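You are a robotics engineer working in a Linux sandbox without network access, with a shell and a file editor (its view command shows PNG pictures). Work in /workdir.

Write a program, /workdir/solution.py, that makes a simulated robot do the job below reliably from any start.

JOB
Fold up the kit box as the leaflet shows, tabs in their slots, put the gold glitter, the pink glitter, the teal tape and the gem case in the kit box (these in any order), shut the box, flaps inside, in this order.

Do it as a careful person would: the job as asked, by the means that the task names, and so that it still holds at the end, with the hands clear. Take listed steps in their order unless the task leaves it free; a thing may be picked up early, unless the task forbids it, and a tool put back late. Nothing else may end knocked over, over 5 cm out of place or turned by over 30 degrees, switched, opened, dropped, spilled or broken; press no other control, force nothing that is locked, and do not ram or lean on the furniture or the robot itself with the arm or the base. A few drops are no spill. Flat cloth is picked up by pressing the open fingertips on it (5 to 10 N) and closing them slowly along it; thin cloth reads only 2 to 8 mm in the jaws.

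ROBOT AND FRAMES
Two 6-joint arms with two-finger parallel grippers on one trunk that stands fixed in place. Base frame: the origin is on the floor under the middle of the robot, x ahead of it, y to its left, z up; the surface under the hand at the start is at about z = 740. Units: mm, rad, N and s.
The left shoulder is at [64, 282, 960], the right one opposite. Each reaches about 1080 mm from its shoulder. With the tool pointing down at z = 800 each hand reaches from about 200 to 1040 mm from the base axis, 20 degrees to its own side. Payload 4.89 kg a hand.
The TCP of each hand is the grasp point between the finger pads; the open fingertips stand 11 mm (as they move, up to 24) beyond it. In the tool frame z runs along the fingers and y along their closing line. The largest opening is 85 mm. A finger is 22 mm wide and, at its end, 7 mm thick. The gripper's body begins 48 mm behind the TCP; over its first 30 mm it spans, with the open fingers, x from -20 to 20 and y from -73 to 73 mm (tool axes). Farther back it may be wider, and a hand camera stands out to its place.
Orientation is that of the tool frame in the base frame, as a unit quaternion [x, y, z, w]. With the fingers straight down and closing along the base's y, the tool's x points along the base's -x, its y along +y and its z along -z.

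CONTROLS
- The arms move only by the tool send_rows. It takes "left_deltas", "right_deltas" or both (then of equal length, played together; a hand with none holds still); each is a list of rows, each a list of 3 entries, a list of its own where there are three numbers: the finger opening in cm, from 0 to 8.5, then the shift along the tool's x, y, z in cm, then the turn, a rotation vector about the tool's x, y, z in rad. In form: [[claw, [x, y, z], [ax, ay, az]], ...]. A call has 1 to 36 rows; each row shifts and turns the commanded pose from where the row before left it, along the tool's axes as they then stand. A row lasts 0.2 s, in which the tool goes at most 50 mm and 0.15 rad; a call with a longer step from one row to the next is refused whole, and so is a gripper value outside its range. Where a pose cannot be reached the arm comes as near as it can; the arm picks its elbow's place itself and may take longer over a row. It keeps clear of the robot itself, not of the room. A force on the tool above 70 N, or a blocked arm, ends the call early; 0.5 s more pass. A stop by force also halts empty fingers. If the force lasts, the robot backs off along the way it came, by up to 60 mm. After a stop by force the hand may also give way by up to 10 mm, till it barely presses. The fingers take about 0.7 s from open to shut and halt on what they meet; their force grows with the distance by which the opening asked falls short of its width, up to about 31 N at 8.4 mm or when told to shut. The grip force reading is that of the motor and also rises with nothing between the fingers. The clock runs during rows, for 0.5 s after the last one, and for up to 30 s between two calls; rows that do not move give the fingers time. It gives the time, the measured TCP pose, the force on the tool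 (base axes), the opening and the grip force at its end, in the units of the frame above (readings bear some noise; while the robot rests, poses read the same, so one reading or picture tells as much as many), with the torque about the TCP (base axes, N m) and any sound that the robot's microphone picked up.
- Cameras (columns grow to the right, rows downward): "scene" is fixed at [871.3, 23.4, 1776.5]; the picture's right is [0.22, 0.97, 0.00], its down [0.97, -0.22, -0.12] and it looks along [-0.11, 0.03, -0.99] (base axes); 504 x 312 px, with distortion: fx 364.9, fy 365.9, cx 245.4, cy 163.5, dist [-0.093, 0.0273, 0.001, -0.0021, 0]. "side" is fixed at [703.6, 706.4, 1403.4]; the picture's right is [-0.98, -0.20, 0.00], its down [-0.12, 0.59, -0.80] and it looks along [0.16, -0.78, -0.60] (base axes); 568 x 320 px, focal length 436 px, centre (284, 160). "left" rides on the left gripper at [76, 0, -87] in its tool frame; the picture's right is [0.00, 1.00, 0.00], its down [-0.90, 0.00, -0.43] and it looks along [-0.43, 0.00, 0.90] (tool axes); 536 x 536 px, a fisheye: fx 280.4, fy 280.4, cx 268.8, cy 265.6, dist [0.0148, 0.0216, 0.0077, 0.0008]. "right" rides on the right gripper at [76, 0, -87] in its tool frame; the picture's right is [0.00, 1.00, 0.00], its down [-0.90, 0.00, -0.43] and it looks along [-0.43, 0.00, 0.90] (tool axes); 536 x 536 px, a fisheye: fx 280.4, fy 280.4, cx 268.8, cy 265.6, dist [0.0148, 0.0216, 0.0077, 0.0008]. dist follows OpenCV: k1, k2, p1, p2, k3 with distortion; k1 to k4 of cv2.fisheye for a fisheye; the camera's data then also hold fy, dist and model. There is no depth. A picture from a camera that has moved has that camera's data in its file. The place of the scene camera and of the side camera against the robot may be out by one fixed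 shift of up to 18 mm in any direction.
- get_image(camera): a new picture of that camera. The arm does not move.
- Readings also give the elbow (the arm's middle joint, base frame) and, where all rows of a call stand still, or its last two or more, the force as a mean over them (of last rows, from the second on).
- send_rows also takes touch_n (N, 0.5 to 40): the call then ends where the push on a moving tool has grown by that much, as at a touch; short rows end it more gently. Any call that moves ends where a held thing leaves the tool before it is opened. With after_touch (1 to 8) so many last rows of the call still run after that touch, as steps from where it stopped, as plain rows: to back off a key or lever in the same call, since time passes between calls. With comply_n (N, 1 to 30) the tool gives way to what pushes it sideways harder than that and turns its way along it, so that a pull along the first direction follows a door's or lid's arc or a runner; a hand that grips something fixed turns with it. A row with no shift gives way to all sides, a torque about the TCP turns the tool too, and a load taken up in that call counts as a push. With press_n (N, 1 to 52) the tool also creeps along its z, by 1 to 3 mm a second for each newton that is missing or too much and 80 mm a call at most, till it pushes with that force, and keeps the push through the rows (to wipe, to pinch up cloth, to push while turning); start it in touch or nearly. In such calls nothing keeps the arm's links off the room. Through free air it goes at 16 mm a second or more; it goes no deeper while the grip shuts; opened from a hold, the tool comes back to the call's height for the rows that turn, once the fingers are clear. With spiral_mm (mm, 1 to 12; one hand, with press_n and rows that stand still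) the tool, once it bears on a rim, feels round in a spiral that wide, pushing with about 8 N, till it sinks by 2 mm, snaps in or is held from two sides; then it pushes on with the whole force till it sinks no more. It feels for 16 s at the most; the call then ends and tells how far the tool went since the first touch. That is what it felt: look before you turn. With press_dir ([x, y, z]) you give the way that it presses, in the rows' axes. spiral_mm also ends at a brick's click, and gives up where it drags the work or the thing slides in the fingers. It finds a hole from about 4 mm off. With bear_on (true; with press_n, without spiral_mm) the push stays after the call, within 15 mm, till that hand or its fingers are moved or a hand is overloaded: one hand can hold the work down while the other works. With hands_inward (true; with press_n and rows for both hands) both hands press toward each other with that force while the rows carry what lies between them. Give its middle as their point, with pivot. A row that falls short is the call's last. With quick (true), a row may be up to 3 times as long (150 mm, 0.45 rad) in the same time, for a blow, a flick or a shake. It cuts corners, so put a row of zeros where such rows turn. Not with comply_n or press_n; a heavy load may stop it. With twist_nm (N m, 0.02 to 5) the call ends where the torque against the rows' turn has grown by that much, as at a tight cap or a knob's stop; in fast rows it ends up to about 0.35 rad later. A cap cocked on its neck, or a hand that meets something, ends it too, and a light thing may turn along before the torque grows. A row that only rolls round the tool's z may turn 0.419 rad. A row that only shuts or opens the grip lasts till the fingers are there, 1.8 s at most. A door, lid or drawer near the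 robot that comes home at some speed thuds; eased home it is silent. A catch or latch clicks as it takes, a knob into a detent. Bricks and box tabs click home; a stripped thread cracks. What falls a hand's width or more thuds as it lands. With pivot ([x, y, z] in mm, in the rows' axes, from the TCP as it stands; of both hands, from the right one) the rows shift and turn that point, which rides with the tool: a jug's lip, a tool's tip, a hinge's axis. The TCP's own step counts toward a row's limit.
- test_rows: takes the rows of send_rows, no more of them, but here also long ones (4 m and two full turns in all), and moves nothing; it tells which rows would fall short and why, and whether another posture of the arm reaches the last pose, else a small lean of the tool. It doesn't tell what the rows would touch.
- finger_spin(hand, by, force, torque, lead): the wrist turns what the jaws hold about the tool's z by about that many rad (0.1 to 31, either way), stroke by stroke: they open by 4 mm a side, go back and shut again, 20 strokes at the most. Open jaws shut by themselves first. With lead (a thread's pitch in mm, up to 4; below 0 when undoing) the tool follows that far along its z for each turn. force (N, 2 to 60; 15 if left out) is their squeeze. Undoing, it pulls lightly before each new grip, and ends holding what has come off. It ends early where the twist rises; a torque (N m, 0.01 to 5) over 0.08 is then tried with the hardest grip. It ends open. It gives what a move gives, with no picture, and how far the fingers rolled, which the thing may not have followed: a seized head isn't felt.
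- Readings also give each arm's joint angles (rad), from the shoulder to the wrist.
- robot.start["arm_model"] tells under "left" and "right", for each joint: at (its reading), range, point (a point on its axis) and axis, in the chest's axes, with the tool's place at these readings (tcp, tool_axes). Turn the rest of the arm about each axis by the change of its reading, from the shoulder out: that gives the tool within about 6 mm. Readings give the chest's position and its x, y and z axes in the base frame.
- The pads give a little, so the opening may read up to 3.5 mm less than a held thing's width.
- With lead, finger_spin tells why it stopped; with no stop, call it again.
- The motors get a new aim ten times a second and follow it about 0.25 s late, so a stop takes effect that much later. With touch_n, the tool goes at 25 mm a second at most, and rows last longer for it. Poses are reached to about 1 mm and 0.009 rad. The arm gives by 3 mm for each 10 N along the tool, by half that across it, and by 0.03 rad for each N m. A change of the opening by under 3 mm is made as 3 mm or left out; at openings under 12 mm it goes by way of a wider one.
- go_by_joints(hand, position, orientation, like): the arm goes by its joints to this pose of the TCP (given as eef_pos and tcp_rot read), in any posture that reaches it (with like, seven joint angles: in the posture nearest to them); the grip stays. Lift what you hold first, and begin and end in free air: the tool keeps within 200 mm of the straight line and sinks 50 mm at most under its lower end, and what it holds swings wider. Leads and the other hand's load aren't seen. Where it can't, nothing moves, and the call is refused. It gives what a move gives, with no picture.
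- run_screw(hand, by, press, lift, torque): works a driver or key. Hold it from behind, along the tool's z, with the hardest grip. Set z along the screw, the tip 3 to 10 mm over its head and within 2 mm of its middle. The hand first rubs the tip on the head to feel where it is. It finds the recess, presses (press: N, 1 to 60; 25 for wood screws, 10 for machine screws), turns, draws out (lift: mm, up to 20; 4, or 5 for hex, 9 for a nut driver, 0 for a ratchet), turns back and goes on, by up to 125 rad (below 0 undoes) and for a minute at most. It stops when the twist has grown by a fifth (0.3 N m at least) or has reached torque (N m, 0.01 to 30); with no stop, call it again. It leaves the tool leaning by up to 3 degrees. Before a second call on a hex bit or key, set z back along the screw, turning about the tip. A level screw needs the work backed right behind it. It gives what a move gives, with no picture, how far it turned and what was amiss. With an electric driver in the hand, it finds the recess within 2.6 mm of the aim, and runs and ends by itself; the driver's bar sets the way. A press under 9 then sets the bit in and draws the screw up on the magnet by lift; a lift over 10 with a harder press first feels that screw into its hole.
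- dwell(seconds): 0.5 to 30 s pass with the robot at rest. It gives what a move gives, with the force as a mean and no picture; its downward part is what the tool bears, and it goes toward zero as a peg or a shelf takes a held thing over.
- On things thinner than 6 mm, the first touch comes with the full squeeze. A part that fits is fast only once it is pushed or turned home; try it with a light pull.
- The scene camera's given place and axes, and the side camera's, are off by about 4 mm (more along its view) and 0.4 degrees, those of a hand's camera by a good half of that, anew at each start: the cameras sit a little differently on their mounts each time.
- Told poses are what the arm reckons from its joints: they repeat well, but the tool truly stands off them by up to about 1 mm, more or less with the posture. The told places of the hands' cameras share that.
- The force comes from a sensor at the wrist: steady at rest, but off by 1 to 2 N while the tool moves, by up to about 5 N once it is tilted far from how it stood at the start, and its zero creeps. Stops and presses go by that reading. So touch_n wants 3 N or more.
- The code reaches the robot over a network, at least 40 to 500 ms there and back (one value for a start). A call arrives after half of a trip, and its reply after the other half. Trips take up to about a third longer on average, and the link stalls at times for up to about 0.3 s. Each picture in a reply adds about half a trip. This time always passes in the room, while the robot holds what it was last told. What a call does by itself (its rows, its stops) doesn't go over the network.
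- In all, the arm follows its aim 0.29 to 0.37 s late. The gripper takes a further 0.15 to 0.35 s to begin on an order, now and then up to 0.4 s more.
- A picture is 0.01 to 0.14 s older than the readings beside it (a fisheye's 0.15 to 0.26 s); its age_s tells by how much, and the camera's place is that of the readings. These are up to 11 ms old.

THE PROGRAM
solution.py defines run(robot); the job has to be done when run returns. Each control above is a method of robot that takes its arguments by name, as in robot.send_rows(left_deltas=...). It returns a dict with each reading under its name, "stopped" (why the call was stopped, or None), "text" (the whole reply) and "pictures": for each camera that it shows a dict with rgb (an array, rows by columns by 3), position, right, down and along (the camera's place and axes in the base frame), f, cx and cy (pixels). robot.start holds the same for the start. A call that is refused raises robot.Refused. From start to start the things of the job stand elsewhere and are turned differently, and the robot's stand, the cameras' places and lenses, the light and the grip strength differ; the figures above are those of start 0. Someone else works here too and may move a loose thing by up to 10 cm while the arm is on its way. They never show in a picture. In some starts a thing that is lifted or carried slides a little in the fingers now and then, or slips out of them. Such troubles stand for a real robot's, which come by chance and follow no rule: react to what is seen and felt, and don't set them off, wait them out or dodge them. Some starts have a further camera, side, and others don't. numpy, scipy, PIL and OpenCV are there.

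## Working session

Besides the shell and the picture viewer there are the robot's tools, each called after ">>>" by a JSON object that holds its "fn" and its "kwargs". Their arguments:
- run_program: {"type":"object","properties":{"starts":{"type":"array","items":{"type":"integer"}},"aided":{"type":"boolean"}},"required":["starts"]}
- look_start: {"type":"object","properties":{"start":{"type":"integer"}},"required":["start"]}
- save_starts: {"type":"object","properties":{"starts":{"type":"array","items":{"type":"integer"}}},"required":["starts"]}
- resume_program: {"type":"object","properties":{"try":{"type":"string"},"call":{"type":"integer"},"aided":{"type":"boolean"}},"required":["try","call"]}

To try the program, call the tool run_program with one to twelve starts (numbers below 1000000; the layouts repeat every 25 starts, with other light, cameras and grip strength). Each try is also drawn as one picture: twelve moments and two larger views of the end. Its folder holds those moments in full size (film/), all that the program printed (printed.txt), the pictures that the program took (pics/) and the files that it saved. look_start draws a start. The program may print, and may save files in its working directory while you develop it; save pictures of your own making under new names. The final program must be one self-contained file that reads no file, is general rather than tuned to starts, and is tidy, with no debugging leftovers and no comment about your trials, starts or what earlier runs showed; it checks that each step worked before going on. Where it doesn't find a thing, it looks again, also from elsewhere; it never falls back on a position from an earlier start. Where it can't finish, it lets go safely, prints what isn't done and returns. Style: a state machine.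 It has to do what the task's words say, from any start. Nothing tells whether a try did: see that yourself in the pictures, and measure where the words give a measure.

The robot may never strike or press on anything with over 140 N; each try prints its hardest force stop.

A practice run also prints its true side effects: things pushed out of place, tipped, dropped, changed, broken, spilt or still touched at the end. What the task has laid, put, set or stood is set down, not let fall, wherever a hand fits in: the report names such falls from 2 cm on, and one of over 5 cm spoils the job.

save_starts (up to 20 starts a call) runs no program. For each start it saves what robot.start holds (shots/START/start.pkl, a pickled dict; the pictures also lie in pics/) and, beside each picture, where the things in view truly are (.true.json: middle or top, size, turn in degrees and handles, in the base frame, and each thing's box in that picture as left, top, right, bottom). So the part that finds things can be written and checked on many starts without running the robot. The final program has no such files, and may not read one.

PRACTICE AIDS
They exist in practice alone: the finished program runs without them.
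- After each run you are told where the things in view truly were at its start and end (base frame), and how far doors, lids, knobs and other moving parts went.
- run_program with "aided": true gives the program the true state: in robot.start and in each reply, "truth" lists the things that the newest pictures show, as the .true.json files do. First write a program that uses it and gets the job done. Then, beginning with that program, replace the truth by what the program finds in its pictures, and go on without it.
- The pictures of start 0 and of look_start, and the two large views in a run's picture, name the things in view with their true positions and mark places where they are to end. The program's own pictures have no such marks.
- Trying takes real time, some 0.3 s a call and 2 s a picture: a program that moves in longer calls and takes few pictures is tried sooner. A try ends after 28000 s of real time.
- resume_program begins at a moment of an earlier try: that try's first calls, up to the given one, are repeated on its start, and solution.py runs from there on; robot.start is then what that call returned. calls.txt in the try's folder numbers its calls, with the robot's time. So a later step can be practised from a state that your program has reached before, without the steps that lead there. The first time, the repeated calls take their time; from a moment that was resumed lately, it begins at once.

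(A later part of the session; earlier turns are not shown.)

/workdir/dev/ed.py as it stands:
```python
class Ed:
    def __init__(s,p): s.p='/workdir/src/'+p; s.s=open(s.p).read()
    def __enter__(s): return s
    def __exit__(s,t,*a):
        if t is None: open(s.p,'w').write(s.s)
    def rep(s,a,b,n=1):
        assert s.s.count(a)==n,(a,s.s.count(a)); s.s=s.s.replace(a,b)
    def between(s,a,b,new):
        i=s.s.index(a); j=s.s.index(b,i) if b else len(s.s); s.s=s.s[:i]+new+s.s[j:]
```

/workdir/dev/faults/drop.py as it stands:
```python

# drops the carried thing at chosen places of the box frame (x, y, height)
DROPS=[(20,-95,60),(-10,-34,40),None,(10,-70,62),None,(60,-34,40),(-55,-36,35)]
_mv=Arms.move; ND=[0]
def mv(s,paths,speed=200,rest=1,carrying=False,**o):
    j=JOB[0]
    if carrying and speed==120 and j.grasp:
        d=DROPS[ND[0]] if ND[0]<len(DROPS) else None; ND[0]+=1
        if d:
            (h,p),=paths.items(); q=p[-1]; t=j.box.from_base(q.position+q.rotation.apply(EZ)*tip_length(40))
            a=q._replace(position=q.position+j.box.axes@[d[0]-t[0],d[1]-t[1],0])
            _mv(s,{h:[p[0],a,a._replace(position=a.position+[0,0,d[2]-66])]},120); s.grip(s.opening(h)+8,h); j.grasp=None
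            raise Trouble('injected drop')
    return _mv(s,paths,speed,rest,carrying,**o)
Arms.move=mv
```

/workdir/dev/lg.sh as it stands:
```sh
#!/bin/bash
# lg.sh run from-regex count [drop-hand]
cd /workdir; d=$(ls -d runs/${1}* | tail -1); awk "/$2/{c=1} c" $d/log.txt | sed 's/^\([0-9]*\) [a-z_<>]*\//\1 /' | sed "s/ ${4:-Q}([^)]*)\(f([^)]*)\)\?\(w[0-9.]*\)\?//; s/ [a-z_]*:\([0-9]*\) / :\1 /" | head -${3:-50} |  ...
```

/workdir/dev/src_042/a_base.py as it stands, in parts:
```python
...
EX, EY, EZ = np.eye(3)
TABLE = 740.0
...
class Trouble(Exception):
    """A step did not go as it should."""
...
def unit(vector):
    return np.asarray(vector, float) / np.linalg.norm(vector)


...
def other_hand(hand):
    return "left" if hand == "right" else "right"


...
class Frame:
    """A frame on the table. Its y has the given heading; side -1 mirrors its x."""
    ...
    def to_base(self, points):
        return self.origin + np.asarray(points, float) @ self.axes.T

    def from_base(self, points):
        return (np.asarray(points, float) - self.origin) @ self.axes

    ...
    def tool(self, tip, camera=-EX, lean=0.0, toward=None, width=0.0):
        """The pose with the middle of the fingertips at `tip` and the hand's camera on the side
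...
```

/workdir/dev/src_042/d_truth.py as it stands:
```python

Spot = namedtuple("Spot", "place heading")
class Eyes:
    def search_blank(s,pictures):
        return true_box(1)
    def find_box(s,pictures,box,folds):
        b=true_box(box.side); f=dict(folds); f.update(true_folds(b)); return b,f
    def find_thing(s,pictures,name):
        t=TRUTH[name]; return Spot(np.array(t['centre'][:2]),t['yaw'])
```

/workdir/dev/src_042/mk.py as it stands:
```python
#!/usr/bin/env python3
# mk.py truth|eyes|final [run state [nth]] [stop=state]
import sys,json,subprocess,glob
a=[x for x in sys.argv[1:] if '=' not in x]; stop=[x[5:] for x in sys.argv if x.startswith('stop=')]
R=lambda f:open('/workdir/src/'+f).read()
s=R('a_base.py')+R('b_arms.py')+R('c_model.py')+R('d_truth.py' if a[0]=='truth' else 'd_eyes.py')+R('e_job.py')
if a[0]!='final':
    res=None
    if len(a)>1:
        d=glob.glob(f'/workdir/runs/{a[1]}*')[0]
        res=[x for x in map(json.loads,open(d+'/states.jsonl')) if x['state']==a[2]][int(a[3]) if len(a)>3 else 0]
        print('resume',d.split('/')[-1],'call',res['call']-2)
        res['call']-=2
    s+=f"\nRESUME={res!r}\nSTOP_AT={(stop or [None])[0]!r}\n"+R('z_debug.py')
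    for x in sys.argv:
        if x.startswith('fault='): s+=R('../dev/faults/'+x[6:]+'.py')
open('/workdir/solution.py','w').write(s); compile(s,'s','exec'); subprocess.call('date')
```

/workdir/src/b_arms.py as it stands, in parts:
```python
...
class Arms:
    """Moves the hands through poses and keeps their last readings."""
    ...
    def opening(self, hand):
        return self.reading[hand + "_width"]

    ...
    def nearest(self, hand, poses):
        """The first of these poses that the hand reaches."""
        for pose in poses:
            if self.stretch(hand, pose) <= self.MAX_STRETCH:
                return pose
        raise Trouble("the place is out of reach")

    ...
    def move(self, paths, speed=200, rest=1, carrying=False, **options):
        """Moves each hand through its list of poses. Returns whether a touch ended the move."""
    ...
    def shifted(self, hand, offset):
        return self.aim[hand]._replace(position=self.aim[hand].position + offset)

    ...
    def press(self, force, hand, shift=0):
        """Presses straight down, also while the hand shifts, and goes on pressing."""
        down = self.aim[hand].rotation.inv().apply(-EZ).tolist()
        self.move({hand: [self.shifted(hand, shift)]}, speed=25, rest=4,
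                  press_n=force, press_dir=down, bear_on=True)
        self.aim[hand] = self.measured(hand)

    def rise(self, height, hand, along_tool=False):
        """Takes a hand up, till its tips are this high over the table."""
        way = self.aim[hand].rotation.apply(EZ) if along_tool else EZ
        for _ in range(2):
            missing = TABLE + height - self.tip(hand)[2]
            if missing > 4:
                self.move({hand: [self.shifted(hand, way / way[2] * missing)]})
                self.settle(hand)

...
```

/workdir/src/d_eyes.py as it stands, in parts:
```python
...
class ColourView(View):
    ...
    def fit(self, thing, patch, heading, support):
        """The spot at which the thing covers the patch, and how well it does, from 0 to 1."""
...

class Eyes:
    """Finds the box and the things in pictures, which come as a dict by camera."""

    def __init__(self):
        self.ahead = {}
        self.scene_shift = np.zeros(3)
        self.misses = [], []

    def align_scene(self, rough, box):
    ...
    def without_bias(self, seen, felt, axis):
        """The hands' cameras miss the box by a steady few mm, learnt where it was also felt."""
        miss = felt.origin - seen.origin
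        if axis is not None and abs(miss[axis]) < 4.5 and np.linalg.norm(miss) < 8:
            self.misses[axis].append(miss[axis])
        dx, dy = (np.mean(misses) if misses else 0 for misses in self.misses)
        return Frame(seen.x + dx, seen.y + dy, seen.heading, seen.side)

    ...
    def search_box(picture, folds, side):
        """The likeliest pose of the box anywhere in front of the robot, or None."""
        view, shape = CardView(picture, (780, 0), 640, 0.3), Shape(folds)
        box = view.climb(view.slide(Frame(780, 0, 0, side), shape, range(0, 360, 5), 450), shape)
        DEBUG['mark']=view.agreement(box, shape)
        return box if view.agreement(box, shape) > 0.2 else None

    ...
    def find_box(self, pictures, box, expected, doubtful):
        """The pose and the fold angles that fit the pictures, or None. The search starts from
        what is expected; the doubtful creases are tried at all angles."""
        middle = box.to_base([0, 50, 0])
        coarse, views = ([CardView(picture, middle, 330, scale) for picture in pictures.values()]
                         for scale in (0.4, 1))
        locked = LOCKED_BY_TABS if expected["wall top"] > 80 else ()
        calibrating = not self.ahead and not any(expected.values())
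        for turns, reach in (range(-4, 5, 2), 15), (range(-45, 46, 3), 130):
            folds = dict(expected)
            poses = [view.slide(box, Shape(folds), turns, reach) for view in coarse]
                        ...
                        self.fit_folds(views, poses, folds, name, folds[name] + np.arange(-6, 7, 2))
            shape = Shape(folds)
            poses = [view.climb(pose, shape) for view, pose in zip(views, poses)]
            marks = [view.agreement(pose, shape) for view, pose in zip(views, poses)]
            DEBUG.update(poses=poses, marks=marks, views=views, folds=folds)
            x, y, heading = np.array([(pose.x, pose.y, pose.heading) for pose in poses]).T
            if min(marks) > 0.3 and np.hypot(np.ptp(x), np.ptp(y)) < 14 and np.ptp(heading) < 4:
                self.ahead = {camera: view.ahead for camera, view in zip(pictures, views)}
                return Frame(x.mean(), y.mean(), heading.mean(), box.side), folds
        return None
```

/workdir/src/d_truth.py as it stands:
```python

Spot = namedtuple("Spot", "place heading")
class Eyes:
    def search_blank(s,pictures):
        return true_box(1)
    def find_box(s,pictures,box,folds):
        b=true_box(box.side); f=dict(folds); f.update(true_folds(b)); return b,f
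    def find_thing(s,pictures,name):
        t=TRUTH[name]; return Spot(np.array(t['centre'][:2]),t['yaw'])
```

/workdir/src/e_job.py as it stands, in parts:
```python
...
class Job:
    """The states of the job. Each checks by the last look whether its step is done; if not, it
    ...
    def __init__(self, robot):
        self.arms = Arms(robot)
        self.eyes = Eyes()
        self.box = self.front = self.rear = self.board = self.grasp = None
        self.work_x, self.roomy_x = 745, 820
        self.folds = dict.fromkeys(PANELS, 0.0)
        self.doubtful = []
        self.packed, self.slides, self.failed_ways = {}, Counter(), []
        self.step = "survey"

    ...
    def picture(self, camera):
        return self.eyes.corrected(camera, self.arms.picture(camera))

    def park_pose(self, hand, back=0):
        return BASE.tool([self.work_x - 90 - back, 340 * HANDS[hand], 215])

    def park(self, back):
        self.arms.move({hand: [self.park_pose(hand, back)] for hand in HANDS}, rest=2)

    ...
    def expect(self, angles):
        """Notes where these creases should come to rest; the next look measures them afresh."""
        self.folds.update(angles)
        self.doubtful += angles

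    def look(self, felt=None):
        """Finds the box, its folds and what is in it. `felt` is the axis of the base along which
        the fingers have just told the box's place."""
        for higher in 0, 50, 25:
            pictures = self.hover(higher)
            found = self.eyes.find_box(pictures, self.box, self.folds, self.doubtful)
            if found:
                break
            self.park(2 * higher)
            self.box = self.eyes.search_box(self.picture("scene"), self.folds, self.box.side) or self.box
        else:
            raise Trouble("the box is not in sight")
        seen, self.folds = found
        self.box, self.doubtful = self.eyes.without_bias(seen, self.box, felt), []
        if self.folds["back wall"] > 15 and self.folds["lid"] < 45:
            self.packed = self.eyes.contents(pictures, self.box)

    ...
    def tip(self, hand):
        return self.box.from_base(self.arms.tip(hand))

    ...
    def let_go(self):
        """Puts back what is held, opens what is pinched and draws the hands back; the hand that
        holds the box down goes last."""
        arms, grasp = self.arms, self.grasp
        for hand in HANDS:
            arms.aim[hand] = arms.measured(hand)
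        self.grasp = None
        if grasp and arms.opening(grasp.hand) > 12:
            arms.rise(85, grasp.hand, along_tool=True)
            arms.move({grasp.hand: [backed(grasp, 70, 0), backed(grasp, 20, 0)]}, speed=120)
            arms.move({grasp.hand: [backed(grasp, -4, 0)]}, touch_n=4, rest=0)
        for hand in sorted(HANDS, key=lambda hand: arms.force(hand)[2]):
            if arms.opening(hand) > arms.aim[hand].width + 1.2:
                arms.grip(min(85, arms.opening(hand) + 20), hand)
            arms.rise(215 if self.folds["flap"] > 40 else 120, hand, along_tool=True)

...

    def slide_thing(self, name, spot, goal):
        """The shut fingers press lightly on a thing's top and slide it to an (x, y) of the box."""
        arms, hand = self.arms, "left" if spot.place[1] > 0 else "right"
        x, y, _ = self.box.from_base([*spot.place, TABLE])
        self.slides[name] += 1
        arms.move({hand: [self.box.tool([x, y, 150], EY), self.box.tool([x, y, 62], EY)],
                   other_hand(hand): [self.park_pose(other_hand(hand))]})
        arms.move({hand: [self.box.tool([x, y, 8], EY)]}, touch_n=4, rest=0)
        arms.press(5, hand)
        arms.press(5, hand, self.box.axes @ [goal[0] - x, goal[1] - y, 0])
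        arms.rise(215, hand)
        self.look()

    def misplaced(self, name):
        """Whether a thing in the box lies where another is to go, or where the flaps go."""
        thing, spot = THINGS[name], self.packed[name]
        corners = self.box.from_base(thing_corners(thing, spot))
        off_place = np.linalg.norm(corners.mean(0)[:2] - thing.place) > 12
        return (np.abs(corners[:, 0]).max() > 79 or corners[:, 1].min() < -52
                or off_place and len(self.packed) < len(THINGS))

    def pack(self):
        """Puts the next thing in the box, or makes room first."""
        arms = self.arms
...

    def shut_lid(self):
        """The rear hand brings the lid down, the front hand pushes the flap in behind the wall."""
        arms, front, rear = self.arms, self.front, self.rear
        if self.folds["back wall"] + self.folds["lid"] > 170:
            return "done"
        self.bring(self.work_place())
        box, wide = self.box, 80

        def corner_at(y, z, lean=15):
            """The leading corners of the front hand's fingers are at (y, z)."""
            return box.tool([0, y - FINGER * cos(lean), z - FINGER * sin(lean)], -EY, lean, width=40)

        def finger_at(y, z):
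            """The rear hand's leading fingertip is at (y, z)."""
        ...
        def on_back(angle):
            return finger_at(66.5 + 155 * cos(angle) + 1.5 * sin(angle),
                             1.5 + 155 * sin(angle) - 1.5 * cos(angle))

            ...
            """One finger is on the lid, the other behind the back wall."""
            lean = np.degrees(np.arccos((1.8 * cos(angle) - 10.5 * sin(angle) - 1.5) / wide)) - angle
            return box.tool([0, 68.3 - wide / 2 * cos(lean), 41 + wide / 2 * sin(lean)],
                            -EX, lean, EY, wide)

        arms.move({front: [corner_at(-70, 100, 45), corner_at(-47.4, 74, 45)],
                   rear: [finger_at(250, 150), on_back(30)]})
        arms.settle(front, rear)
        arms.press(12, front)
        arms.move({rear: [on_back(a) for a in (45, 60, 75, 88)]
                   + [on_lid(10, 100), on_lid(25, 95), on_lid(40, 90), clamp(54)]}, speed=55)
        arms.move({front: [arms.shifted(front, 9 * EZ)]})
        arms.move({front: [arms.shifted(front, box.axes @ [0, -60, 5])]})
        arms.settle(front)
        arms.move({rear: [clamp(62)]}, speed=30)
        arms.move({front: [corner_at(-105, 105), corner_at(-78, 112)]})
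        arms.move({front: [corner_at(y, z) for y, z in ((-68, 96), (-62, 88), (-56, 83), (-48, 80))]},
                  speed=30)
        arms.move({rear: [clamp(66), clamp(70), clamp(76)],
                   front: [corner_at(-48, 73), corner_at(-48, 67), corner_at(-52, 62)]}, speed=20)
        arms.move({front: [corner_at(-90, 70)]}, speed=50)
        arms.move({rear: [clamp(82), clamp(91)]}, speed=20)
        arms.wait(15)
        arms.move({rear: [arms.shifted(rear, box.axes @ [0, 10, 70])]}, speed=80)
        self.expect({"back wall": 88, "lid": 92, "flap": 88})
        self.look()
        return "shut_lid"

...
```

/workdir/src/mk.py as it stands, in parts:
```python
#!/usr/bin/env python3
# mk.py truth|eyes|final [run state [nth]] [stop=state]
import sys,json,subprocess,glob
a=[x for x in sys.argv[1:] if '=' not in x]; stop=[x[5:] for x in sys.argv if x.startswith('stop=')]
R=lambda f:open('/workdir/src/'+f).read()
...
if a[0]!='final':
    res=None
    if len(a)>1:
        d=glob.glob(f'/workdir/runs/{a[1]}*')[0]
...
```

```bash
cd /workdir/src; cat > /tmp/e2.py <<'EOF'
exec(open('/workdir/dev/ed.py').read())
with Ed('b_arms.py') as e:
    e.rep('''        """Takes a hand up, till its tips are this high over the table."""''','''        """Takes a hand up, till its tips are this high over the table; at full stretch, also back."""''')
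    e.rep('''                self.move({hand: [self.shifted(hand, way / way[2] * missing)]})
''','''                poses = (self.shifted(hand, way / way[2] * missing - back * EX)
                         for back in range(0, 300, 5))
                self.move({hand: [self.nearest(hand, poses)]})
''')
with Ed('e_job.py') as e:
    e.between('    def slide_thing(','    def misplaced(','''    def slide_thing(self, name, spot, goal):
        """Both fingertips press lightly on a thing's top and slide it to an (x, y) of the box.
        They stand too far apart to enter the tape's hole."""
        arms, hand = self.arms, "left" if spot.place[1] > 0 else "right"
        start = self.box.from_base([*spot.place, TABLE])[:2]
        x, y = start + 3 * unit(goal - start)
        end = arms.nearest(hand, (self.box.tool([*goal, 100], EY, lean, width=18)
                                  for lean in range(0, 40, 5)))

        def at(height):
            return end._replace(
                position=end.position + self.box.axes @ [x - goal[0], y - goal[1], height - 100])

        self.slides[name] += 1
        arms.move({hand: [at(100), at(62)], other_hand(hand): [self.park_pose(other_hand(hand))]})
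        arms.move({hand: [at(8)]}, touch_n=4, rest=0)
        arms.press(5, hand)
        arms.press(5, hand, self.box.axes @ [*(goal - start), 0])
        arms.rise(80, hand)
        arms.rise(215, hand)
        self.look()

''')
    e.rep('''        self.grasp = None
        if grasp and arms.opening(grasp.hand) > 12:''','''        if grasp and arms.opening(grasp.hand) > 12:''')
    e.rep('''touch_n=4, rest=0)
        for hand in sorted(''','''touch_n=4, rest=0)
        self.grasp = None
        for hand in sorted(''')
EOF
python3 /tmp/e2.py; sed -i 's/^DROPS=.*/DROPS=[(20,-92,60),(-66,-34,35),None,(0,-62,62),None,(10,-70,62),(62,-32,30),(-55,-30,30)]/' ../dev/faults/drop.py; ./mk.py eyes 042_start45 pack fault=drop
```

```text
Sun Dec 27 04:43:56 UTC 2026
resume 042_start45 call 263
```

>>> {"fn": "resume_program", "kwargs": {"try": "042_start45", "call": 263, "aided": true}}

```text
start 45: the program ran to its end; ended at 977 s after 165 calls; force stops 0; side effects: kb tape was dropped, not set down; teal tape was let fall 6 cm into its place; picture: runs/044_start45/film.png
truly, at the start (base frame, mm): kit box middle [771.0, 28.0, 741.0], turned 24.0 degrees; gold glitter middle [987.0, 184.0, 758.0], turned -94.0 degrees; kit box inside top [770.0, 30.0, 743.0], turned 24.0 degrees; pink glitter middle [977.0, 34.0, 758.0], turned -94.0 degrees; teal tape middle [982.0, 109.0, 757.0], turned -94.0 degrees; gem case middle [972.0, -46.0, 757.0], turned -94.0 degrees; kit box left lid wing middle [606.0, 153.0, 741.0], turned to 0.0 degrees (shut 90.0, open 0.0); kit box lid flap middle [666.0, 266.0, 741.0], turned to 0.0 degrees (shut 90.0, open 0.0); kit box lid middle [699.0, 191.0, 741.0], turned to -0.0 degrees (shut 90.0, open 0.0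); kit box left back ear middle [632.0, 67.0, 741.0], turned to 0.0 degrees (shut 90.0, open 0.0); kit box back wall middle [734.0, 112.0, 741.0], turned to -0.0 degrees (shut 90.0, open 0.0); kit box right lid wing middle [790.0, 235.0, 741.0], turned to 0.0 degrees (shut 90.0, open 0.0); kit box left side middle [669.0, -17.0, 741.0], turned to -0.0 degrees (shut 90.0, open 0.0); kit box left front ear middle [707.0, -101.0, 741.0], turned to -0.0 degrees (shut 90.0, open 0.0); kit box right back ear middle [836.0, 157.0, 741.0], turned to 0.0 degrees (shut 90.0, open 0.0); kit box inner wall middle [831.0, -107.0, 741.0], turned to -0.0 degrees (shut 90.0, open 0.0)
truly, at the end (base frame, mm): kit box middle [746.0, -107.0, 741.0], turned 0.0 degrees; gold glitter middle [709.0, -138.0, 753.0], turned -180.0 degrees; kit box inside top [746.0, -106.0, 743.0], turned 0.0 degrees; pink glitter middle [748.0, -78.0, 753.0], turned 179.0 degrees; teal tape middle [791.0, -108.0, 752.0], turned -83.0 degrees; gem case middle [706.0, -93.0, 761.0], turned -89.0 degrees; kit box wall top middle [746.0, -171.0, 791.0], turned to 92.5 degrees (shut 90.0, open 0.0); kit box lid middle [746.0, -100.0, 791.0], turned to 92.8 degrees (shut 90.0, open 0.0); kit box lid flap middle [746.0, -163.0, 770.0], turned to 86.8 degrees (shut 90.0, open 0.0); kit box front wall middle [746.0, -174.0, 767.0], turned to 89.4 degrees (shut 90.0, open 0.0); kit box inner wall middle [746.0, -167.0, 767.0], turned to 86.7 degrees (shut 90.0, open 0.0); kit box left front ear middle [689.0, -171.0, 766.0], turned to 89.6 degrees (shut 90.0, open 0.0); kit box back wall middle [746.0, -40.0, 767.0], turned to 87.5 degrees (shut 90.0, open 0.0); kit box left lid wing middle [664.0, -103.0, 772.0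], turned to 90.2 degrees (shut 90.0, open 0.0); kit box left side middle [660.0, -107.0, 767.0], turned to 90.1 degrees (shut 90.0, open 0.0); kit box right lid wing middle [827.0, -103.0, 773.0], turned to 93.8 degrees (shut 90.0, open 0.0)
truly, parts that move: kit box left lid wing turns from 90 (shut) to 0 (open) degrees: 0 at the start, 0 to 90.2 on the way, 90.2 at the end; kit box lid flap turns from 90 (shut) to 0 (open) degrees: 0 at the start, 0 to 104.3 on the way, 86.8 at the end; kit box lid turns from 90 (shut) to 0 (open) degrees: -0 at the start, -0 to 92.8 on the way, 92.8 at the end; kit box left back ear turns from 90 (shut) to 0 (open) degrees: 0 at the start, 0 to 90.8 on the way, 89.8 at the end; kit box back wall turns from 90 (shut) to 0 (open) degrees: -0 at the start, -0 to 90.5 on the way, 87.5 at the end; kit box right lid wing turns from 90 (shut) to 0 (open) degrees: 0 at the start, 0 to 93.9 on the way, 93.8 at the end; kit box left side turns from 90 (shut) to 0 (open) degrees: -0 at the start, -0 to 90.2 on the way, 90.1 at the end; kit box left front ear turns from 90 (shut) to 0 (open) degrees: -0 at the start, -0 to 89.6 on the way, 89.6 at the end
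pack: injected drop
pack: injected drop
pack: injected drop
The box is folded, packed and shut.
```

```bash
cd /workdir; dev/lg.sh 044 '== pack' 150 | grep -vE "F\(-34[0-9]|L\(34[0-9]|L\(1(09|10|11),(29|30|31),21" | sed 's/ :1[0-9]* / /; s/ |[-0-9,]*//' | cut -c1-130 | awk '/== shut_lid/{exit} {print}'
```

```text
== pack after call 266 t=638
THING gold m0.89 [-1.9, 0.1] (0, 8.0)
THING gold m0.92 [0.8, 0.4] (0, 8.0)
270 L(185,-234,46.5)w56.7
271 L(184,-241,16.5)w56.7
272 L(184,-242,13.7)w37.4
273 L(20,-92,72.6)w37.4 gold[18,-91,77]t14
274 L(20,-92,73.5)w45.5 gold[17,-90,10]t0
!! TROUBLE pack injected drop
275 L(20,-87,215.1)w45.5
LOOK d(0,-0,0) m0.51 err(0.9,-0.9,-0.2)
== pack after call 278 t=660
THING gold m0.62 [5.3, 0.1] (0, 0.0)
281 L(18,-97,20.3)w17.8 TOUCH
282 L(18,-97,20.2)f(1,0,5)w17.8
283 L(19,-143,20.2)f(1,0,4)w17.8 gold[18,-131,10]t0
284 L(18,-143,77.3)w17.8
285 L(18,-108,215.6)w17.8
LOOK d(-0,0,0) m0.51 err(0.5,-0.8,-0.1)
== pack after call 288 t=679
THING gold m0.89 [-0.1, -0.1] (0, 0.0)
THING gold m0.86 [1.9, 0.5] (0, 0.0)
292 L(18,-129,37.7)w56.3
293 L(20,-134,8.0)w56.3
294 L(20,-134,3.6)w37.4
295 L(-66,-34,50.2)f(1,1,10)w37.4 gold[-66,-32,57]t10
296 L(-66,-34,50.7)w45.5 gold[-66,-28,13]t0
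!! TROUBLE pack injected drop
297 L(-66,-34,210.6)w45.5
298 L(-66,-33,214.6)w45.5
LOOK d(0,-1,0) m0.47 err(-0.4,-1.0,-0.1) gold
== pack after call 301 t=703
303 F(-65,-28,45.1)f(1,1,2)w17.8 TOUCH
304 F(-65,-28,45.0)f(1,1,5)w17.8
305 F(5,-22,23.1)w17.8
306 F(6,-21,78.3)w17.8
307 F(5,-22,215.7)w17.8
LOOK d(1,2,0) m0.48 err(0.5,-0.3,-0.1) gold
== pack after call 310 t=721
312 F(-64,-29,22.6)f(1,0,2)w17.8 TOUCH
313 F(-64,-29,22.6)f(1,1,5)w17.8
314 F(7,-22,18.1)w17.8 gold[-37,-27,13]t0
315 F(7,-21,78.9)w17.8
316 F(7,-22,215.4)w17.8
317 L(110,28,214.2) F(-110,30,214.5)
LOOK d(0,-1,-1) m0.50 err(-0.1,-0.4,-0.4) gold
== pack after call 319 t=740
THING pink m0.90 [0.4, 1.0] (0, 8.0)
THING pink m0.92 [1.7, 0.8] (0, 8.0)
323 L(38,-218,46.8)w56.0
324 L(37,-231,16.7)w56.0
325 L(37,-233,14.1)w37.4
326 L(3,20,81.3)w37.4 pink[3,23,86]t24
327 L(3,20,14.0)w37.4 pink[3,23,19]t24 TOUCH
328 L(3,20,15.4)w47.6 pink[3,28,13]t0
329 L(3,20,214.9)w47.6
LOOK d(1,0,0) m0.50 err(0.5,-0.3,-0.3) gold pink
== pack after call 332 t=766
THING teal m0.95 [-0.4, 0.5] (0, 8.0)
THING teal m0.98 [1.0, 0.7] (0, 8.0)
336 L(113,-225,46.4)w60.5
337 L(111,-234,16.6)w60.5
338 L(111,-235,13.4)f(2,-1,2)w39.5
339 L(-0,-61,75.3)w39.5 teal[1,-61,80]t18
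340 L(-0,-61,76.6)w47.9 teal[3,-20,12]t180
!! TROUBLE pack injected drop
341 L(0,-62,215.3)w47.6
LOOK d(-0,-0,-0) m0.50 err(0.4,-0.5,-0.4) gold pink teal
== pack after call 344 t=789
346 L(6,-19,20.3)w17.8 TOUCH
347 L(6,-19,19.9)f(1,1,5)w17.8
348 L(54,3,19.8)f(-2,-1,6)w18.5 gold[-37,-27,13]t0 pink[3,28,13]t0 teal[15,-15,12]t180
349 L(55,3,78.3)w17.8
350 L(55,4,214.8)w17.8
LOOK d(-12,27,0) m0.45 err(-0.0,-0.2,-0.3) gold pink teal
== pack after call 353 t=808
354 L(17,-13,62.5)w17.8 F(-367,82,215.3)
355 L(17,-13,20.2)w17.8 TOUCH
356 L(17,-13,19.9)f(1,1,6)w17.8
357 L(55,4,20.1)f(-1,-2,4)w18.5 teal[36,-4,12]t179
358 L(55,4,77.2)w17.8
359 L(54,5,215.8)w17.8
LOOK d(-0,0,0) m0.48 err(-0.1,-0.9,-0.3) gold pink teal
== pack after call 362 t=826
363 L(40,-3,62.1)w17.8 F(-368,82,215.5)
364 L(40,-3,20.6)w17.8 TOUCH
365 L(40,-3,20.2)f(2,0,5)w17.5
366 L(54,3,19.9)f(0,-2,5)w18.5 teal[45,-1,12]t180
367 L(55,3,77.2)w17.8
368 L(55,2,215.4)w17.8
LOOK d(-1,1,-0) m0.49 err(-0.0,-0.6,-0.3) gold pink teal
== pack after call 371 t=843
372 L(311,81,216.2) F(-1,-63,69.6)w33.9
373 F(-2,-64,24.8)w33.9
374 F(-2,-64,23.7)w9.4
375 F(-30,-72,23.9)w9.4 gold[-37,-28,13]t0 pink[3,27,13]t0 teal[45,-1,12]t180
376 F(-2,-63,25.0)w33.6 WT=92
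377 F(-2,-63,63.8)w33.6
378 F(-2,-59,62.6)
379 F(-2,-60,57.5)
380 F(-1,-64,51.4)f(-3,2,38) t4 pink[3,27,19]t4 teal[45,-2,16]t176 WT=95
382 F(-2,-60,54.8) pink[2,27,13]t0 teal[44,-1,12]t180
383 F(-2,-60,80.4)
384 F(-2,-60,215.4)
LOOK d(1,1,-0) m0.44 err(-0.6,-1.0,-0.4) gold pink teal
THING gem  m0.62 [0.9, 5.5] (94, 8.0)
389 L(339,93,216.2) F(-41,-224,157.8)w70.7
THING gem  m0.95 [-2.4, -2.4] (86, 8.0)
391 F(-49,-212,46.3)w67.5
392 F(-47,-225,17.9)w67.5
393 F(-48,-226,14.5)w50.0
394 F(-39,3,80.2)w50.0 gem [-39,4,83]t22
395 F(-39,3,35.0)w50.0 gem [-39,4,38]t22 TOUCH
396 F(-39,3,37.1)w59.8 gem [-40,8,23]t30
397 F(-38,1,215.5)w59.8
LOOK d(-0,-0,0) m0.44 err(-1.0,-1.0,-0.4) gem  gold pink teal
== pack after call 400 t=900
```

```bash
cd /workdir/src; cat > /tmp/e3.py <<'EOF'
exec(open('/workdir/dev/ed.py').read())
with Ed('e_job.py') as e:
    e.between('    def slide_thing(','    def misplaced(','''    def slide_thing(self, name, spot, goal):
        """Both fingertips, too far apart to enter the tape's hole, press lightly on a thing's top
        and slide it to an (x, y) of the box. They go a little farther, since the thing lags."""
        arms, hand = self.arms, "left" if spot.place[1] > 0 else "right"
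        start = self.box.from_base([*spot.place, TABLE])[:2]
        stroke = goal - start + np.clip(0.4 * (goal - start), -10, 10)
        if name in self.packed:
            start = np.clip(start, [-57, -40], [57, 42])
        end = arms.nearest(hand, (self.box.tool([*start + stroke, 100], EY, lean, width=18)
                                  for lean in range(0, 40, 5)))

        def at(height):
            return end._replace(position=end.position - self.box.axes @ [*stroke, 100 - height])

        self.slides[name] += 1
        arms.move({hand: [at(100), at(62)], other_hand(hand): [self.park_pose(other_hand(hand))]})
        arms.move({hand: [at(8)]}, touch_n=4, rest=0)
        arms.press(4, hand)
        arms.press(4, hand, self.box.axes @ [*stroke, 0])
        arms.rise(80, hand)
        arms.rise(215, hand)
        self.look()

''')
EOF
python3 /tmp/e3.py; sed -i 's/^DROPS=.*/DROPS=[(20,-70,64),(-10,-58,64),(0,-72,64),None,(30,-56,64),(-40,-70,64),(-40,-58,64)]/' ../dev/faults/drop.py; ./mk.py eyes 042_start45 pack fault=drop
```

```text
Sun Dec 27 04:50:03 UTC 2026
resume 042_start45 call 263
```

>>> {"fn": "resume_program", "kwargs": {"try": "042_start45", "call": 263, "aided": true}}

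```text
start 45: the program ran to its end; ended at 966 s after 163 calls; force stops 0; side effects: kb gold was dropped, not set down; gold glitter was let fall 7 cm into its place; picture: runs/045_start45/film.png
truly, at the start (base frame, mm): kit box middle [771.0, 28.0, 741.0], turned 24.0 degrees; gold glitter middle [987.0, 184.0, 758.0], turned -94.0 degrees; kit box inside top [770.0, 30.0, 743.0], turned 24.0 degrees; pink glitter middle [977.0, 34.0, 758.0], turned -94.0 degrees; teal tape middle [982.0, 109.0, 757.0], turned -94.0 degrees; gem case middle [972.0, -46.0, 757.0], turned -94.0 degrees; kit box left lid wing middle [606.0, 153.0, 741.0], turned to 0.0 degrees (shut 90.0, open 0.0); kit box lid flap middle [666.0, 266.0, 741.0], turned to 0.0 degrees (shut 90.0, open 0.0); kit box lid middle [699.0, 191.0, 741.0], turned to -0.0 degrees (shut 90.0, open 0.0); kit box left back ear middle [632.0, 67.0, 741.0], turned to 0.0 degrees (shut 90.0, open 0.0); kit box back wall middle [734.0, 112.0, 741.0], turned to -0.0 degrees (shut 90.0, open 0.0); kit box right lid wing middle [790.0, 235.0, 741.0], turned to 0.0 degrees (shut 90.0, open 0.0); kit box left side middle [669.0, -17.0, 741.0], turned to -0.0 degrees (shut 90.0, open 0.0); kit box left front ear middle [707.0, -101.0, 741.0], turned to -0.0 degrees (shut 90.0, open 0.0); kit box right back ear middle [836.0, 157.0, 741.0], turned to 0.0 degrees (shut 90.0, open 0.0); kit box inner wall middle [831.0, -107.0, 741.0], turned to -0.0 degrees (shut 90.0, open 0.0)
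truly, at the end (base frame, mm): kit box middle [746.0, -108.0, 741.0], turned 0.0 degrees; gold glitter middle [748.0, -131.0, 753.0], turned 173.0 degrees; pink glitter middle [747.0, -81.0, 753.0], turned -84.0 degrees; teal tape middle [791.0, -108.0, 752.0], turned -157.0 degrees; gem case middle [704.0, -130.0, 752.0], turned 179.0 degrees; kit box wall top middle [745.0, -172.0, 791.0], turned to 92.5 degrees (shut 90.0, open 0.0); kit box lid middle [746.0, -101.0, 792.0], turned to 92.4 degrees (shut 90.0, open 0.0); kit box lid flap middle [745.0, -164.0, 771.0], turned to 87.2 degrees (shut 90.0, open 0.0); kit box front wall middle [745.0, -175.0, 767.0], turned to 89.4 degrees (shut 90.0, open 0.0); kit box inner wall middle [745.0, -168.0, 767.0], turned to 86.7 degrees (shut 90.0, open 0.0); kit box left front ear middle [688.0, -172.0, 767.0], turned to 89.6 degrees (shut 90.0, open 0.0); kit box back wall middle [746.0, -41.0, 767.0], turned to 87.5 degrees (shut 90.0, open 0.0); kit box left back ear middle [687.0, -45.0, 767.0], turned to 89.7 degrees (shut 90.0, open 0.0); kit box left lid wing middle [664.0, -104.0, 773.0], turned to 90.2 degrees (shut 90.0, open 0.0); kit box left side middle [659.0, -108.0, 767.0], turned to 89.7 degrees (shut 90.0, open 0.0); kit box right lid wing middle [826.0, -104.0, 773.0], turned to 93.9 degrees (shut 90.0, open 0.0)
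truly, parts that move: kit box left lid wing turns from 90 (shut) to 0 (open) degrees: 0 at the start, 0 to 90.2 on the way, 90.2 at the end; kit box lid flap turns from 90 (shut) to 0 (open) degrees: 0 at the start, 0 to 104.7 on the way, 87.2 at the end; kit box lid turns from 90 (shut) to 0 (open) degrees: -0 at the start, -0 to 92.4 on the way, 92.4 at the end; kit box left back ear turns from 90 (shut) to 0 (open) degrees: 0 at the start, 0 to 90.8 on the way, 89.7 at the end; kit box back wall turns from 90 (shut) to 0 (open) degrees: -0 at the start, -0 to 90.5 on the way, 87.5 at the end; kit box right lid wing turns from 90 (shut) to 0 (open) degrees: 0 at the start, 0 to 93.9 on the way, 93.9 at the end; kit box left side turns from 90 (shut) to 0 (open) degrees: -0 at the start, -0 to 89.8 on the way, 89.7 at the end; kit box left front ear turns from 90 (shut) to 0 (open) degrees: -0 at the start, -0 to 89.6 on the way, 89.6 at the end
pack: injected drop
pack: injected drop
pack: injected drop
pack: injected drop
pack: injected drop
pack: injected drop
The box is folded, packed and shut.
```

```bash
cd /workdir; cat > dev/pk.sh <<'EOF'
cd /workdir; dev/lg.sh $1 '== pack' 250 | grep -E "THING|TROUBLE|\[|LOOK|==" | sed 's/ :1[0-9]* / /; s/ |[-0-9,]*//; s/ err([^)]*)//' | grep -v "== pack" | cut -c1-130 | awk '/== shut_lid/{exit} {print}'
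EOF
chmod +x dev/pk.sh; dev/pk.sh 045
```

```text
THING gold m0.89 [-1.9, 0.1] (0, 8.0)
THING gold m0.92 [0.8, 0.5] (0, 8.0)
273 L(19,-70,76.1)w37.4 gold[18,-69,82]t14
274 L(19,-70,77.2)w45.5 gold[18,-126,10]t180
!! TROUBLE pack injected drop
LOOK d(0,-0,0) m0.50
THING gold m0.76 [-1.6, -0.4] (0, 0.0)
283 L(19,-146,21.1)f(2,-0,4)w17.8 gold[18,-148,10]t180
LOOK d(0,-0,-0) m0.51
THING gold m0.76 [-1.3, -0.7] (0, 0.0)
THING gold m0.84 [0.9, -0.0] (0, 0.0)
295 L(-11,-58,73.5)w38.1 gold[-12,-58,80]t170
296 L(-11,-58,74.7)w46.9 gold[-12,-13,13]t0
!! TROUBLE pack injected drop
LOOK d(-0,0,0) m0.49 gold
304 F(10,-26,22.6)f(-0,1,3)w17.8 gold[3,-23,13]t0
LOOK d(0,-0,-0) m0.49 gold
THING pink m0.90 [0.3, 1.0] (0, 8.0)
THING pink m0.91 [1.7, 0.6] (0, 8.0)
316 L(0,-72,78.7)w37.4 pink[-1,-70,84]t24
317 L(0,-72,79.8)w45.5 pink[4,-116,10]t180
!! TROUBLE pack injected drop
LOOK d(-0,0,0) m0.50 gold
THING pink m0.84 [-1.9, -0.9] (0, 0.0)
326 L(3,-150,21.3)f(1,-0,4)w17.8 pink[3,-146,10]t180
LOOK d(0,-0,0) m0.50 gold
THING pink m0.84 [-1.4, -0.1] (0, 0.0)
THING pink m0.93 [0.3, 1.0] (0, 0.0)
338 L(3,24,76.3)w38.1 pink[2,24,82]t170
339 L(3,25,9.0)w38.1 pink[2,26,15]t179 TOUCH
LOOK d(1,-0,-0) m0.51 gold pink
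THING teal m0.94 [-0.4, 0.4] (0, 8.0)
THING teal m0.98 [1.4, 0.4] (0, 8.0)
351 L(30,-56,78.0)w39.5 teal[31,-57,82]t18
352 L(30,-56,79.3)w47.9 teal[68,-20,23]t90
!! TROUBLE pack injected drop
LOOK d(-0,-0,0) m0.51 gold pink teal
360 L(29,13,35.2)w17.8 teal[45,0,12]t180
LOOK d(0,-0,0) m0.50 gold pink teal
THING gem  m0.60 [0.3, 5.6] (172, 8.0)
THING gem  m0.95 [-2.8, -1.7] (86, 8.0)
372 F(-40,-70,78.2)w50.0 gem [-41,-70,76]t23
373 F(-40,-70,79.9)w58.1 gem [-50,-149,9]t180
!! TROUBLE pack injected drop
LOOK d(0,-0,-0) m0.49 gold pink teal
THING gem  m0.86 [-0.8, 1.6] (178, 0.0)
THING gem  m0.95 [-1.3, -2.4] (172, 0.0)
384 F(-40,-58,74.6)w33.9 gem [-41,-59,80]t170
385 F(-40,-59,75.6)w42.0 gem [-41,-47,20]t90
!! TROUBLE pack injected drop
LOOK d(-1,0,0) m0.48 gem  gold pink teal
393 F(-47,24,24.1)w17.8 gem [-42,-22,12]t0
LOOK d(-0,-0,-0) m0.48 gem  gold pink teal
```

```bash
cd /workdir/src; cat > ../dev/faults/flap.py <<'EOF'

# the front hand misses the flap at the first try
_mv=Arms.move; NS=[0]
_sl=Job.shut_lid
def sl(s):
    NS[0]+=1; return _sl(s)
Job.shut_lid=sl
def mv(s,paths,speed=200,rest=1,carrying=False,**o):
    j=JOB[0]
    if NS[0]==1 and j.front in paths and speed in(30,20,50):
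        paths={**paths,j.front:[s.aim[j.front]._replace(position=j.box.to_base([0,-150,140]))]}
    return _mv(s,paths,speed,rest,carrying,**o)
Arms.move=mv
EOF
./mk.py eyes 042_start45 shut_lid fault=flap
```

```text
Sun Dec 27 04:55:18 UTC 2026
resume 042_start45 call 315
```

>>> {"fn": "resume_program", "kwargs": {"try": "042_start45", "call": 315, "aided": true}}

```text
start 45: the program ran to its end; ended at 833 s after 36 calls; force stops 0; side effects: none; picture: runs/046_start45/film.png
truly, at the start (base frame, mm): kit box middle [771.0, 28.0, 741.0], turned 24.0 degrees; gold glitter middle [987.0, 184.0, 758.0], turned -94.0 degrees; kit box inside top [770.0, 30.0, 743.0], turned 24.0 degrees; pink glitter middle [977.0, 34.0, 758.0], turned -94.0 degrees; teal tape middle [982.0, 109.0, 757.0], turned -94.0 degrees; gem case middle [972.0, -46.0, 757.0], turned -94.0 degrees; kit box left lid wing middle [606.0, 153.0, 741.0], turned to 0.0 degrees (shut 90.0, open 0.0); kit box lid flap middle [666.0, 266.0, 741.0], turned to 0.0 degrees (shut 90.0, open 0.0); kit box lid middle [699.0, 191.0, 741.0], turned to -0.0 degrees (shut 90.0, open 0.0); kit box left back ear middle [632.0, 67.0, 741.0], turned to 0.0 degrees (shut 90.0, open 0.0); kit box back wall middle [734.0, 112.0, 741.0], turned to -0.0 degrees (shut 90.0, open 0.0); kit box right lid wing middle [790.0, 235.0, 741.0], turned to 0.0 degrees (shut 90.0, open 0.0); kit box left side middle [669.0, -17.0, 741.0], turned to -0.0 degrees (shut 90.0, open 0.0); kit box left front ear middle [707.0, -101.0, 741.0], turned to -0.0 degrees (shut 90.0, open 0.0); kit box right back ear middle [836.0, 157.0, 741.0], turned to 0.0 degrees (shut 90.0, open 0.0); kit box inner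 wall middle [831.0, -107.0, 741.0], turned to -0.0 degrees (shut 90.0, open 0.0)
truly, at the end (base frame, mm): kit box middle [746.0, -113.0, 741.0], turned 0.0 degrees; gold glitter middle [745.0, -139.0, 753.0], turned 178.0 degrees; kit box inside top [746.0, -111.0, 743.0], turned 0.0 degrees; pink glitter middle [744.0, -86.0, 753.0], turned 179.0 degrees; teal tape middle [795.0, -112.0, 752.0], turned 89.0 degrees; gem case middle [699.0, -110.0, 752.0], turned -90.0 degrees; kit box lid flap middle [746.0, -61.0, 910.0], turned to 48.2 degrees (shut 90.0, open 0.0); kit box lid middle [746.0, -29.0, 841.0], turned to 51.4 degrees (shut 90.0, open 0.0); kit box left lid wing middle [664.0, -48.0, 839.0], turned to 90.2 degrees (shut 90.0, open 0.0); kit box right lid wing middle [827.0, -48.0, 839.0], turned to 93.9 degrees (shut 90.0, open 0.0); kit box wall top middle [746.0, -176.0, 791.0], turned to 92.4 degrees (shut 90.0, open 0.0); kit box front wall middle [746.0, -179.0, 767.0], turned to 89.4 degrees (shut 90.0, open 0.0); kit box inner wall middle [746.0, -172.0, 767.0], turned to 86.7 degrees (shut 90.0, open 0.0); kit box left back ear middle [688.0, -49.0, 767.0], turned to 89.3 degrees (shut 90.0, open 0.0); kit box back wall middle [746.0, -30.0, 761.0], turned to 51.8 degrees (shut 90.0, open 0.0); kit box right back ear middle [805.0, -49.0, 767.0], turned to 88.5 degrees (shut 90.0, open 0.0)
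truly, parts that move: kit box left lid wing turns from 90 (shut) to 0 (open) degrees: 0 at the start, 0 to 90.2 on the way, 90.2 at the end; kit box lid flap turns from 90 (shut) to 0 (open) degrees: 0 at the start, 0 to 61 on the way, 48.2 at the end; kit box lid turns from 90 (shut) to 0 (open) degrees: -0 at the start, -0 to 85.6 on the way, 51.4 at the end; kit box left back ear turns from 90 (shut) to 0 (open) degrees: 0 at the start, 0 to 90.8 on the way, 89.3 at the end; kit box back wall turns from 90 (shut) to 0 (open) degrees: -0 at the start, -0 to 90.5 on the way, 51.8 at the end; kit box right lid wing turns from 90 (shut) to 0 (open) degrees: 0 at the start, 0 to 93.9 on the way, 93.9 at the end; kit box left side turns from 90 (shut) to 0 (open) degrees: -0 at the start, -0 to 89.8 on the way, 89.8 at the end; kit box left front ear turns from 90 (shut) to 0 (open) degrees: -0 at the start, -0 to 89.6 on the way, 89.6 at the end
The box is folded, packed and shut.
```

```bash
cd /workdir; dev/lg.sh 046 '== shut_lid' 75 | tail -n +13 | sed 's/ :1[0-9]* / /; s/ \(gold\|pink\|teal\|gem \)\[[^]]*\]t[0-9]*//g' | cut -c1-150
```

```text
330 F(1,-60,80.6) |1,1,0
331 L(0,236,46.3)f(1,1,-2)w80.1 F(0,-55,66.2)w39.9 |1,1,0
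332 F(0,-54,60.1)f(-1,1,12)w40.2 |1,1,0
333 L(-0,39,68.7)f(2,1,0)w80.5 F(0,-54,60.1)f(-1,1,12)w40.2 |1,1,0 LID=53 BW=90
334 F(0,-55,64.6)w39.9 |1,0,0
335 F(-0,-115,70.0)w39.9 |1,0,0
336 L(0,35,64.0)w80.5 |1,-3,0 LID=60
337 F(0,-88,109.1)w39.9 |1,-3,0
338 F(0,-144,118.0)w39.9 |1,-3,0
339 L(1,31,56.7)f(2,1,0)w80.5 F(0,-144,118.0)w39.9 |1,-7,0 LID=73
340 F(0,-144,118.0)w39.9 |1,-7,0
341 L(1,28,50.7)f(0,0,6)w81.9 |1,-8,0 LID=85
342 L(1,28,50.4)f(1,0,6)w81.5 F(0,-144,118.1)w39.9 |1,-8,0
343 L(-0,37,115.9)w80.1 |1,-8,0 FL=48 LID=59 BW=79
344 L(-10,129,214.8) F(-10,-90,215.0) |1,-8,0 LID=51 BW=52
347 L(-90,444,214.8) F(-89,-235,215.2) |1,-8,0
349 L(109,31,264.8) F(-109,30,265.4) |-14,-4,-90
LOOK d(-10,8,90) m0.37 err(-11.4,15.5,90.2) BW88/52 LID92/51 FL8/48 gem  gold pink teal
== shut_lid after call 351 t=832
== end 832.1
```

```bash
cd /workdir/src; cat > /tmp/e4.py <<'EOF'
exec(open('/workdir/dev/ed.py').read())
with Ed('d_eyes.py') as e:
    e.rep('''        """The pose and the fold angles that fit the pictures, or None. The search starts from
        what is expected; the doubtful creases are tried at all angles."""''','''        """The pose and the fold angles that fit the pictures, or None. The search starts from
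        what is expected; the doubtful creases are tried at all angles."""''')
    e.rep('''                return Frame(x.mean(), y.mean(), heading.mean(), box.side), folds''','''                return Fit(np.mean(marks), Frame(x.mean(), y.mean(), heading.mean(), box.side), folds)''')
    e.rep('''class Eyes:''','''Fit = namedtuple("Fit", "mark box folds")


class Eyes:''')
with Ed('e_job.py') as e:
    e.rep('''        self.doubtful = []
''','''        self.doubtful, self.guesses = [], [{}]
''')
    e.between('            found = self.eyes.find_box(','        if self.folds["back wall"] > 15 and','''            fits = [self.eyes.find_box(pictures, self.box, {**self.folds, **guess}, self.doubtful)
                    for guess in self.guesses]
            if any(fits):
                break
            self.park(2 * higher)
            rough = self.eyes.search_box(self.picture("scene"), self.folds, self.box.side)
            self.box = rough or self.box
        else:
            raise Trouble("the box is not in sight")
        _, seen, self.folds = max(filter(None, fits), key=lambda fit: fit.mark)
        self.box = self.eyes.without_bias(seen, self.box, felt)
        self.doubtful, self.guesses = [], [{}]
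''')
    e.rep('''        if self.folds["back wall"] + self.folds["lid"] > 170:
            return "done"
''','''        if self.folds["back wall"] + self.folds["lid"] > 170 and self.lid_feels_shut():
            return "done"
''')
    e.rep('''        arms.press(12, front)
        arms.move({rear: [on_back(a)''','''        arms.press(12, front)
        self.expect({"back wall": 88, "lid": 92, "flap": 88})
        self.guesses += [{"back wall": 40 + lid / 4, "lid": lid, "flap": 55} for lid in (8, 30, 55)]
        arms.move({rear: [on_back(a)''')
    e.rep('''        self.expect({"back wall": 88, "lid": 92, "flap": 88})
        self.look()
''','''        self.look()
''')
    e.rep('''    def shut_lid(self):''','''    def lid_feels_shut(self):
        """Whether a light touch finds the lid's front end level with the walls."""
        arms, front = self.arms, self.front
        arms.move({front: [self.box.tool([0, -48, 75], -EY)]})
        arms.move({front: [self.box.tool([0, -48, 45], -EY)]}, speed=10, rest=0, touch_n=3)
        height = self.tip(front)[2]
        arms.rise(215, front)
        return 47 < height < 55

    def shut_lid(self):''')
EOF
python3 /tmp/e4.py; ./mk.py eyes 042_start45 shut_lid fault=flap
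```

```text
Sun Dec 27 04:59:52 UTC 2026
resume 042_start45 call 315
```

>>> {"fn": "resume_program", "kwargs": {"try": "042_start45", "call": 315, "aided": true}}

```text
start 45: the program ran to its end; ended at 1144 s after 130 calls; force stops 0; side effects: none; picture: runs/047_start45/film.png
truly, at the start (base frame, mm): kit box middle [771.0, 28.0, 741.0], turned 24.0 degrees; gold glitter middle [987.0, 184.0, 758.0], turned -94.0 degrees; kit box inside top [770.0, 30.0, 743.0], turned 24.0 degrees; pink glitter middle [977.0, 34.0, 758.0], turned -94.0 degrees; teal tape middle [982.0, 109.0, 757.0], turned -94.0 degrees; gem case middle [972.0, -46.0, 757.0], turned -94.0 degrees; kit box left lid wing middle [606.0, 153.0, 741.0], turned to 0.0 degrees (shut 90.0, open 0.0); kit box lid flap middle [666.0, 266.0, 741.0], turned to 0.0 degrees (shut 90.0, open 0.0); kit box lid middle [699.0, 191.0, 741.0], turned to -0.0 degrees (shut 90.0, open 0.0); kit box left back ear middle [632.0, 67.0, 741.0], turned to 0.0 degrees (shut 90.0, open 0.0); kit box back wall middle [734.0, 112.0, 741.0], turned to -0.0 degrees (shut 90.0, open 0.0); kit box right lid wing middle [790.0, 235.0, 741.0], turned to 0.0 degrees (shut 90.0, open 0.0); kit box left side middle [669.0, -17.0, 741.0], turned to -0.0 degrees (shut 90.0, open 0.0); kit box left front ear middle [707.0, -101.0, 741.0], turned to -0.0 degrees (shut 90.0, open 0.0); kit box right back ear middle [836.0, 157.0, 741.0], turned to 0.0 degrees (shut 90.0, open 0.0); kit box inner wall middle [831.0, -107.0, 741.0], turned to -0.0 degrees (shut 90.0, open 0.0)
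truly, at the end (base frame, mm): kit box middle [742.0, -204.0, 741.0], turned 0.0 degrees; gold glitter middle [741.0, -226.0, 753.0], turned 179.0 degrees; kit box inside top [742.0, -202.0, 743.0], turned 0.0 degrees; pink glitter middle [741.0, -170.0, 753.0], turned 179.0 degrees; teal tape middle [792.0, -200.0, 752.0], turned 89.0 degrees; gem case middle [694.0, -193.0, 752.0], turned -91.0 degrees; kit box lid flap middle [742.0, -105.0, 911.0], turned to 54.6 degrees (shut 90.0, open 0.0); kit box left lid wing middle [660.0, -113.0, 841.0], turned to 88.6 degrees (shut 90.0, open 0.0); kit box lid middle [742.0, -95.0, 837.0], turned to 42.7 degrees (shut 90.0, open 0.0); kit box right lid wing middle [823.0, -113.0, 841.0], turned to 93.2 degrees (shut 90.0, open 0.0); kit box wall top middle [742.0, -268.0, 791.0], turned to 92.3 degrees (shut 90.0, open 0.0); kit box front wall middle [742.0, -271.0, 767.0], turned to 89.4 degrees (shut 90.0, open 0.0); kit box inner wall middle [742.0, -264.0, 767.0], turned to 86.9 degrees (shut 90.0, open 0.0); kit box left back ear middle [684.0, -141.0, 767.0], turned to 90.8 degrees (shut 90.0, open 0.0); kit box back wall middle [742.0, -119.0, 758.0], turned to 42.3 degrees (shut 90.0, open 0.0); kit box left side middle [656.0, -204.0, 767.0], turned to 89.5 degrees (shut 90.0, open 0.0)
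truly, parts that move: kit box left lid wing turns from 90 (shut) to 0 (open) degrees: 0 at the start, 0 to 90.2 on the way, 88.6 at the end; kit box lid flap turns from 90 (shut) to 0 (open) degrees: 0 at the start, 0 to 111.2 on the way, 54.6 at the end; kit box lid turns from 90 (shut) to 0 (open) degrees: -0 at the start, -0 to 85.4 on the way, 42.7 at the end; kit box left back ear turns from 90 (shut) to 0 (open) degrees: 0 at the start, 0 to 97.6 on the way, 90.8 at the end; kit box back wall turns from 90 (shut) to 0 (open) degrees: -0 at the start, -0 to 90.5 on the way, 42.3 at the end; kit box right lid wing turns from 90 (shut) to 0 (open) degrees: 0 at the start, 0 to 93.9 on the way, 93.2 at the end; kit box left side turns from 90 (shut) to 0 (open) degrees: -0 at the start, -0 to 89.8 on the way, 89.5 at the end; kit box left front ear turns from 90 (shut) to 0 (open) degrees: -0 at the start, -0 to 90 on the way, 89.6 at the end
shut_lid: the front wall is not between the fingers
shut_lid: the front wall is not between the fingers
shut_lid: out of reach
shut_lid: the front wall is not between the fingers
shut_lid: the front wall is not between the fingers
Not done: shutting the box.
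```

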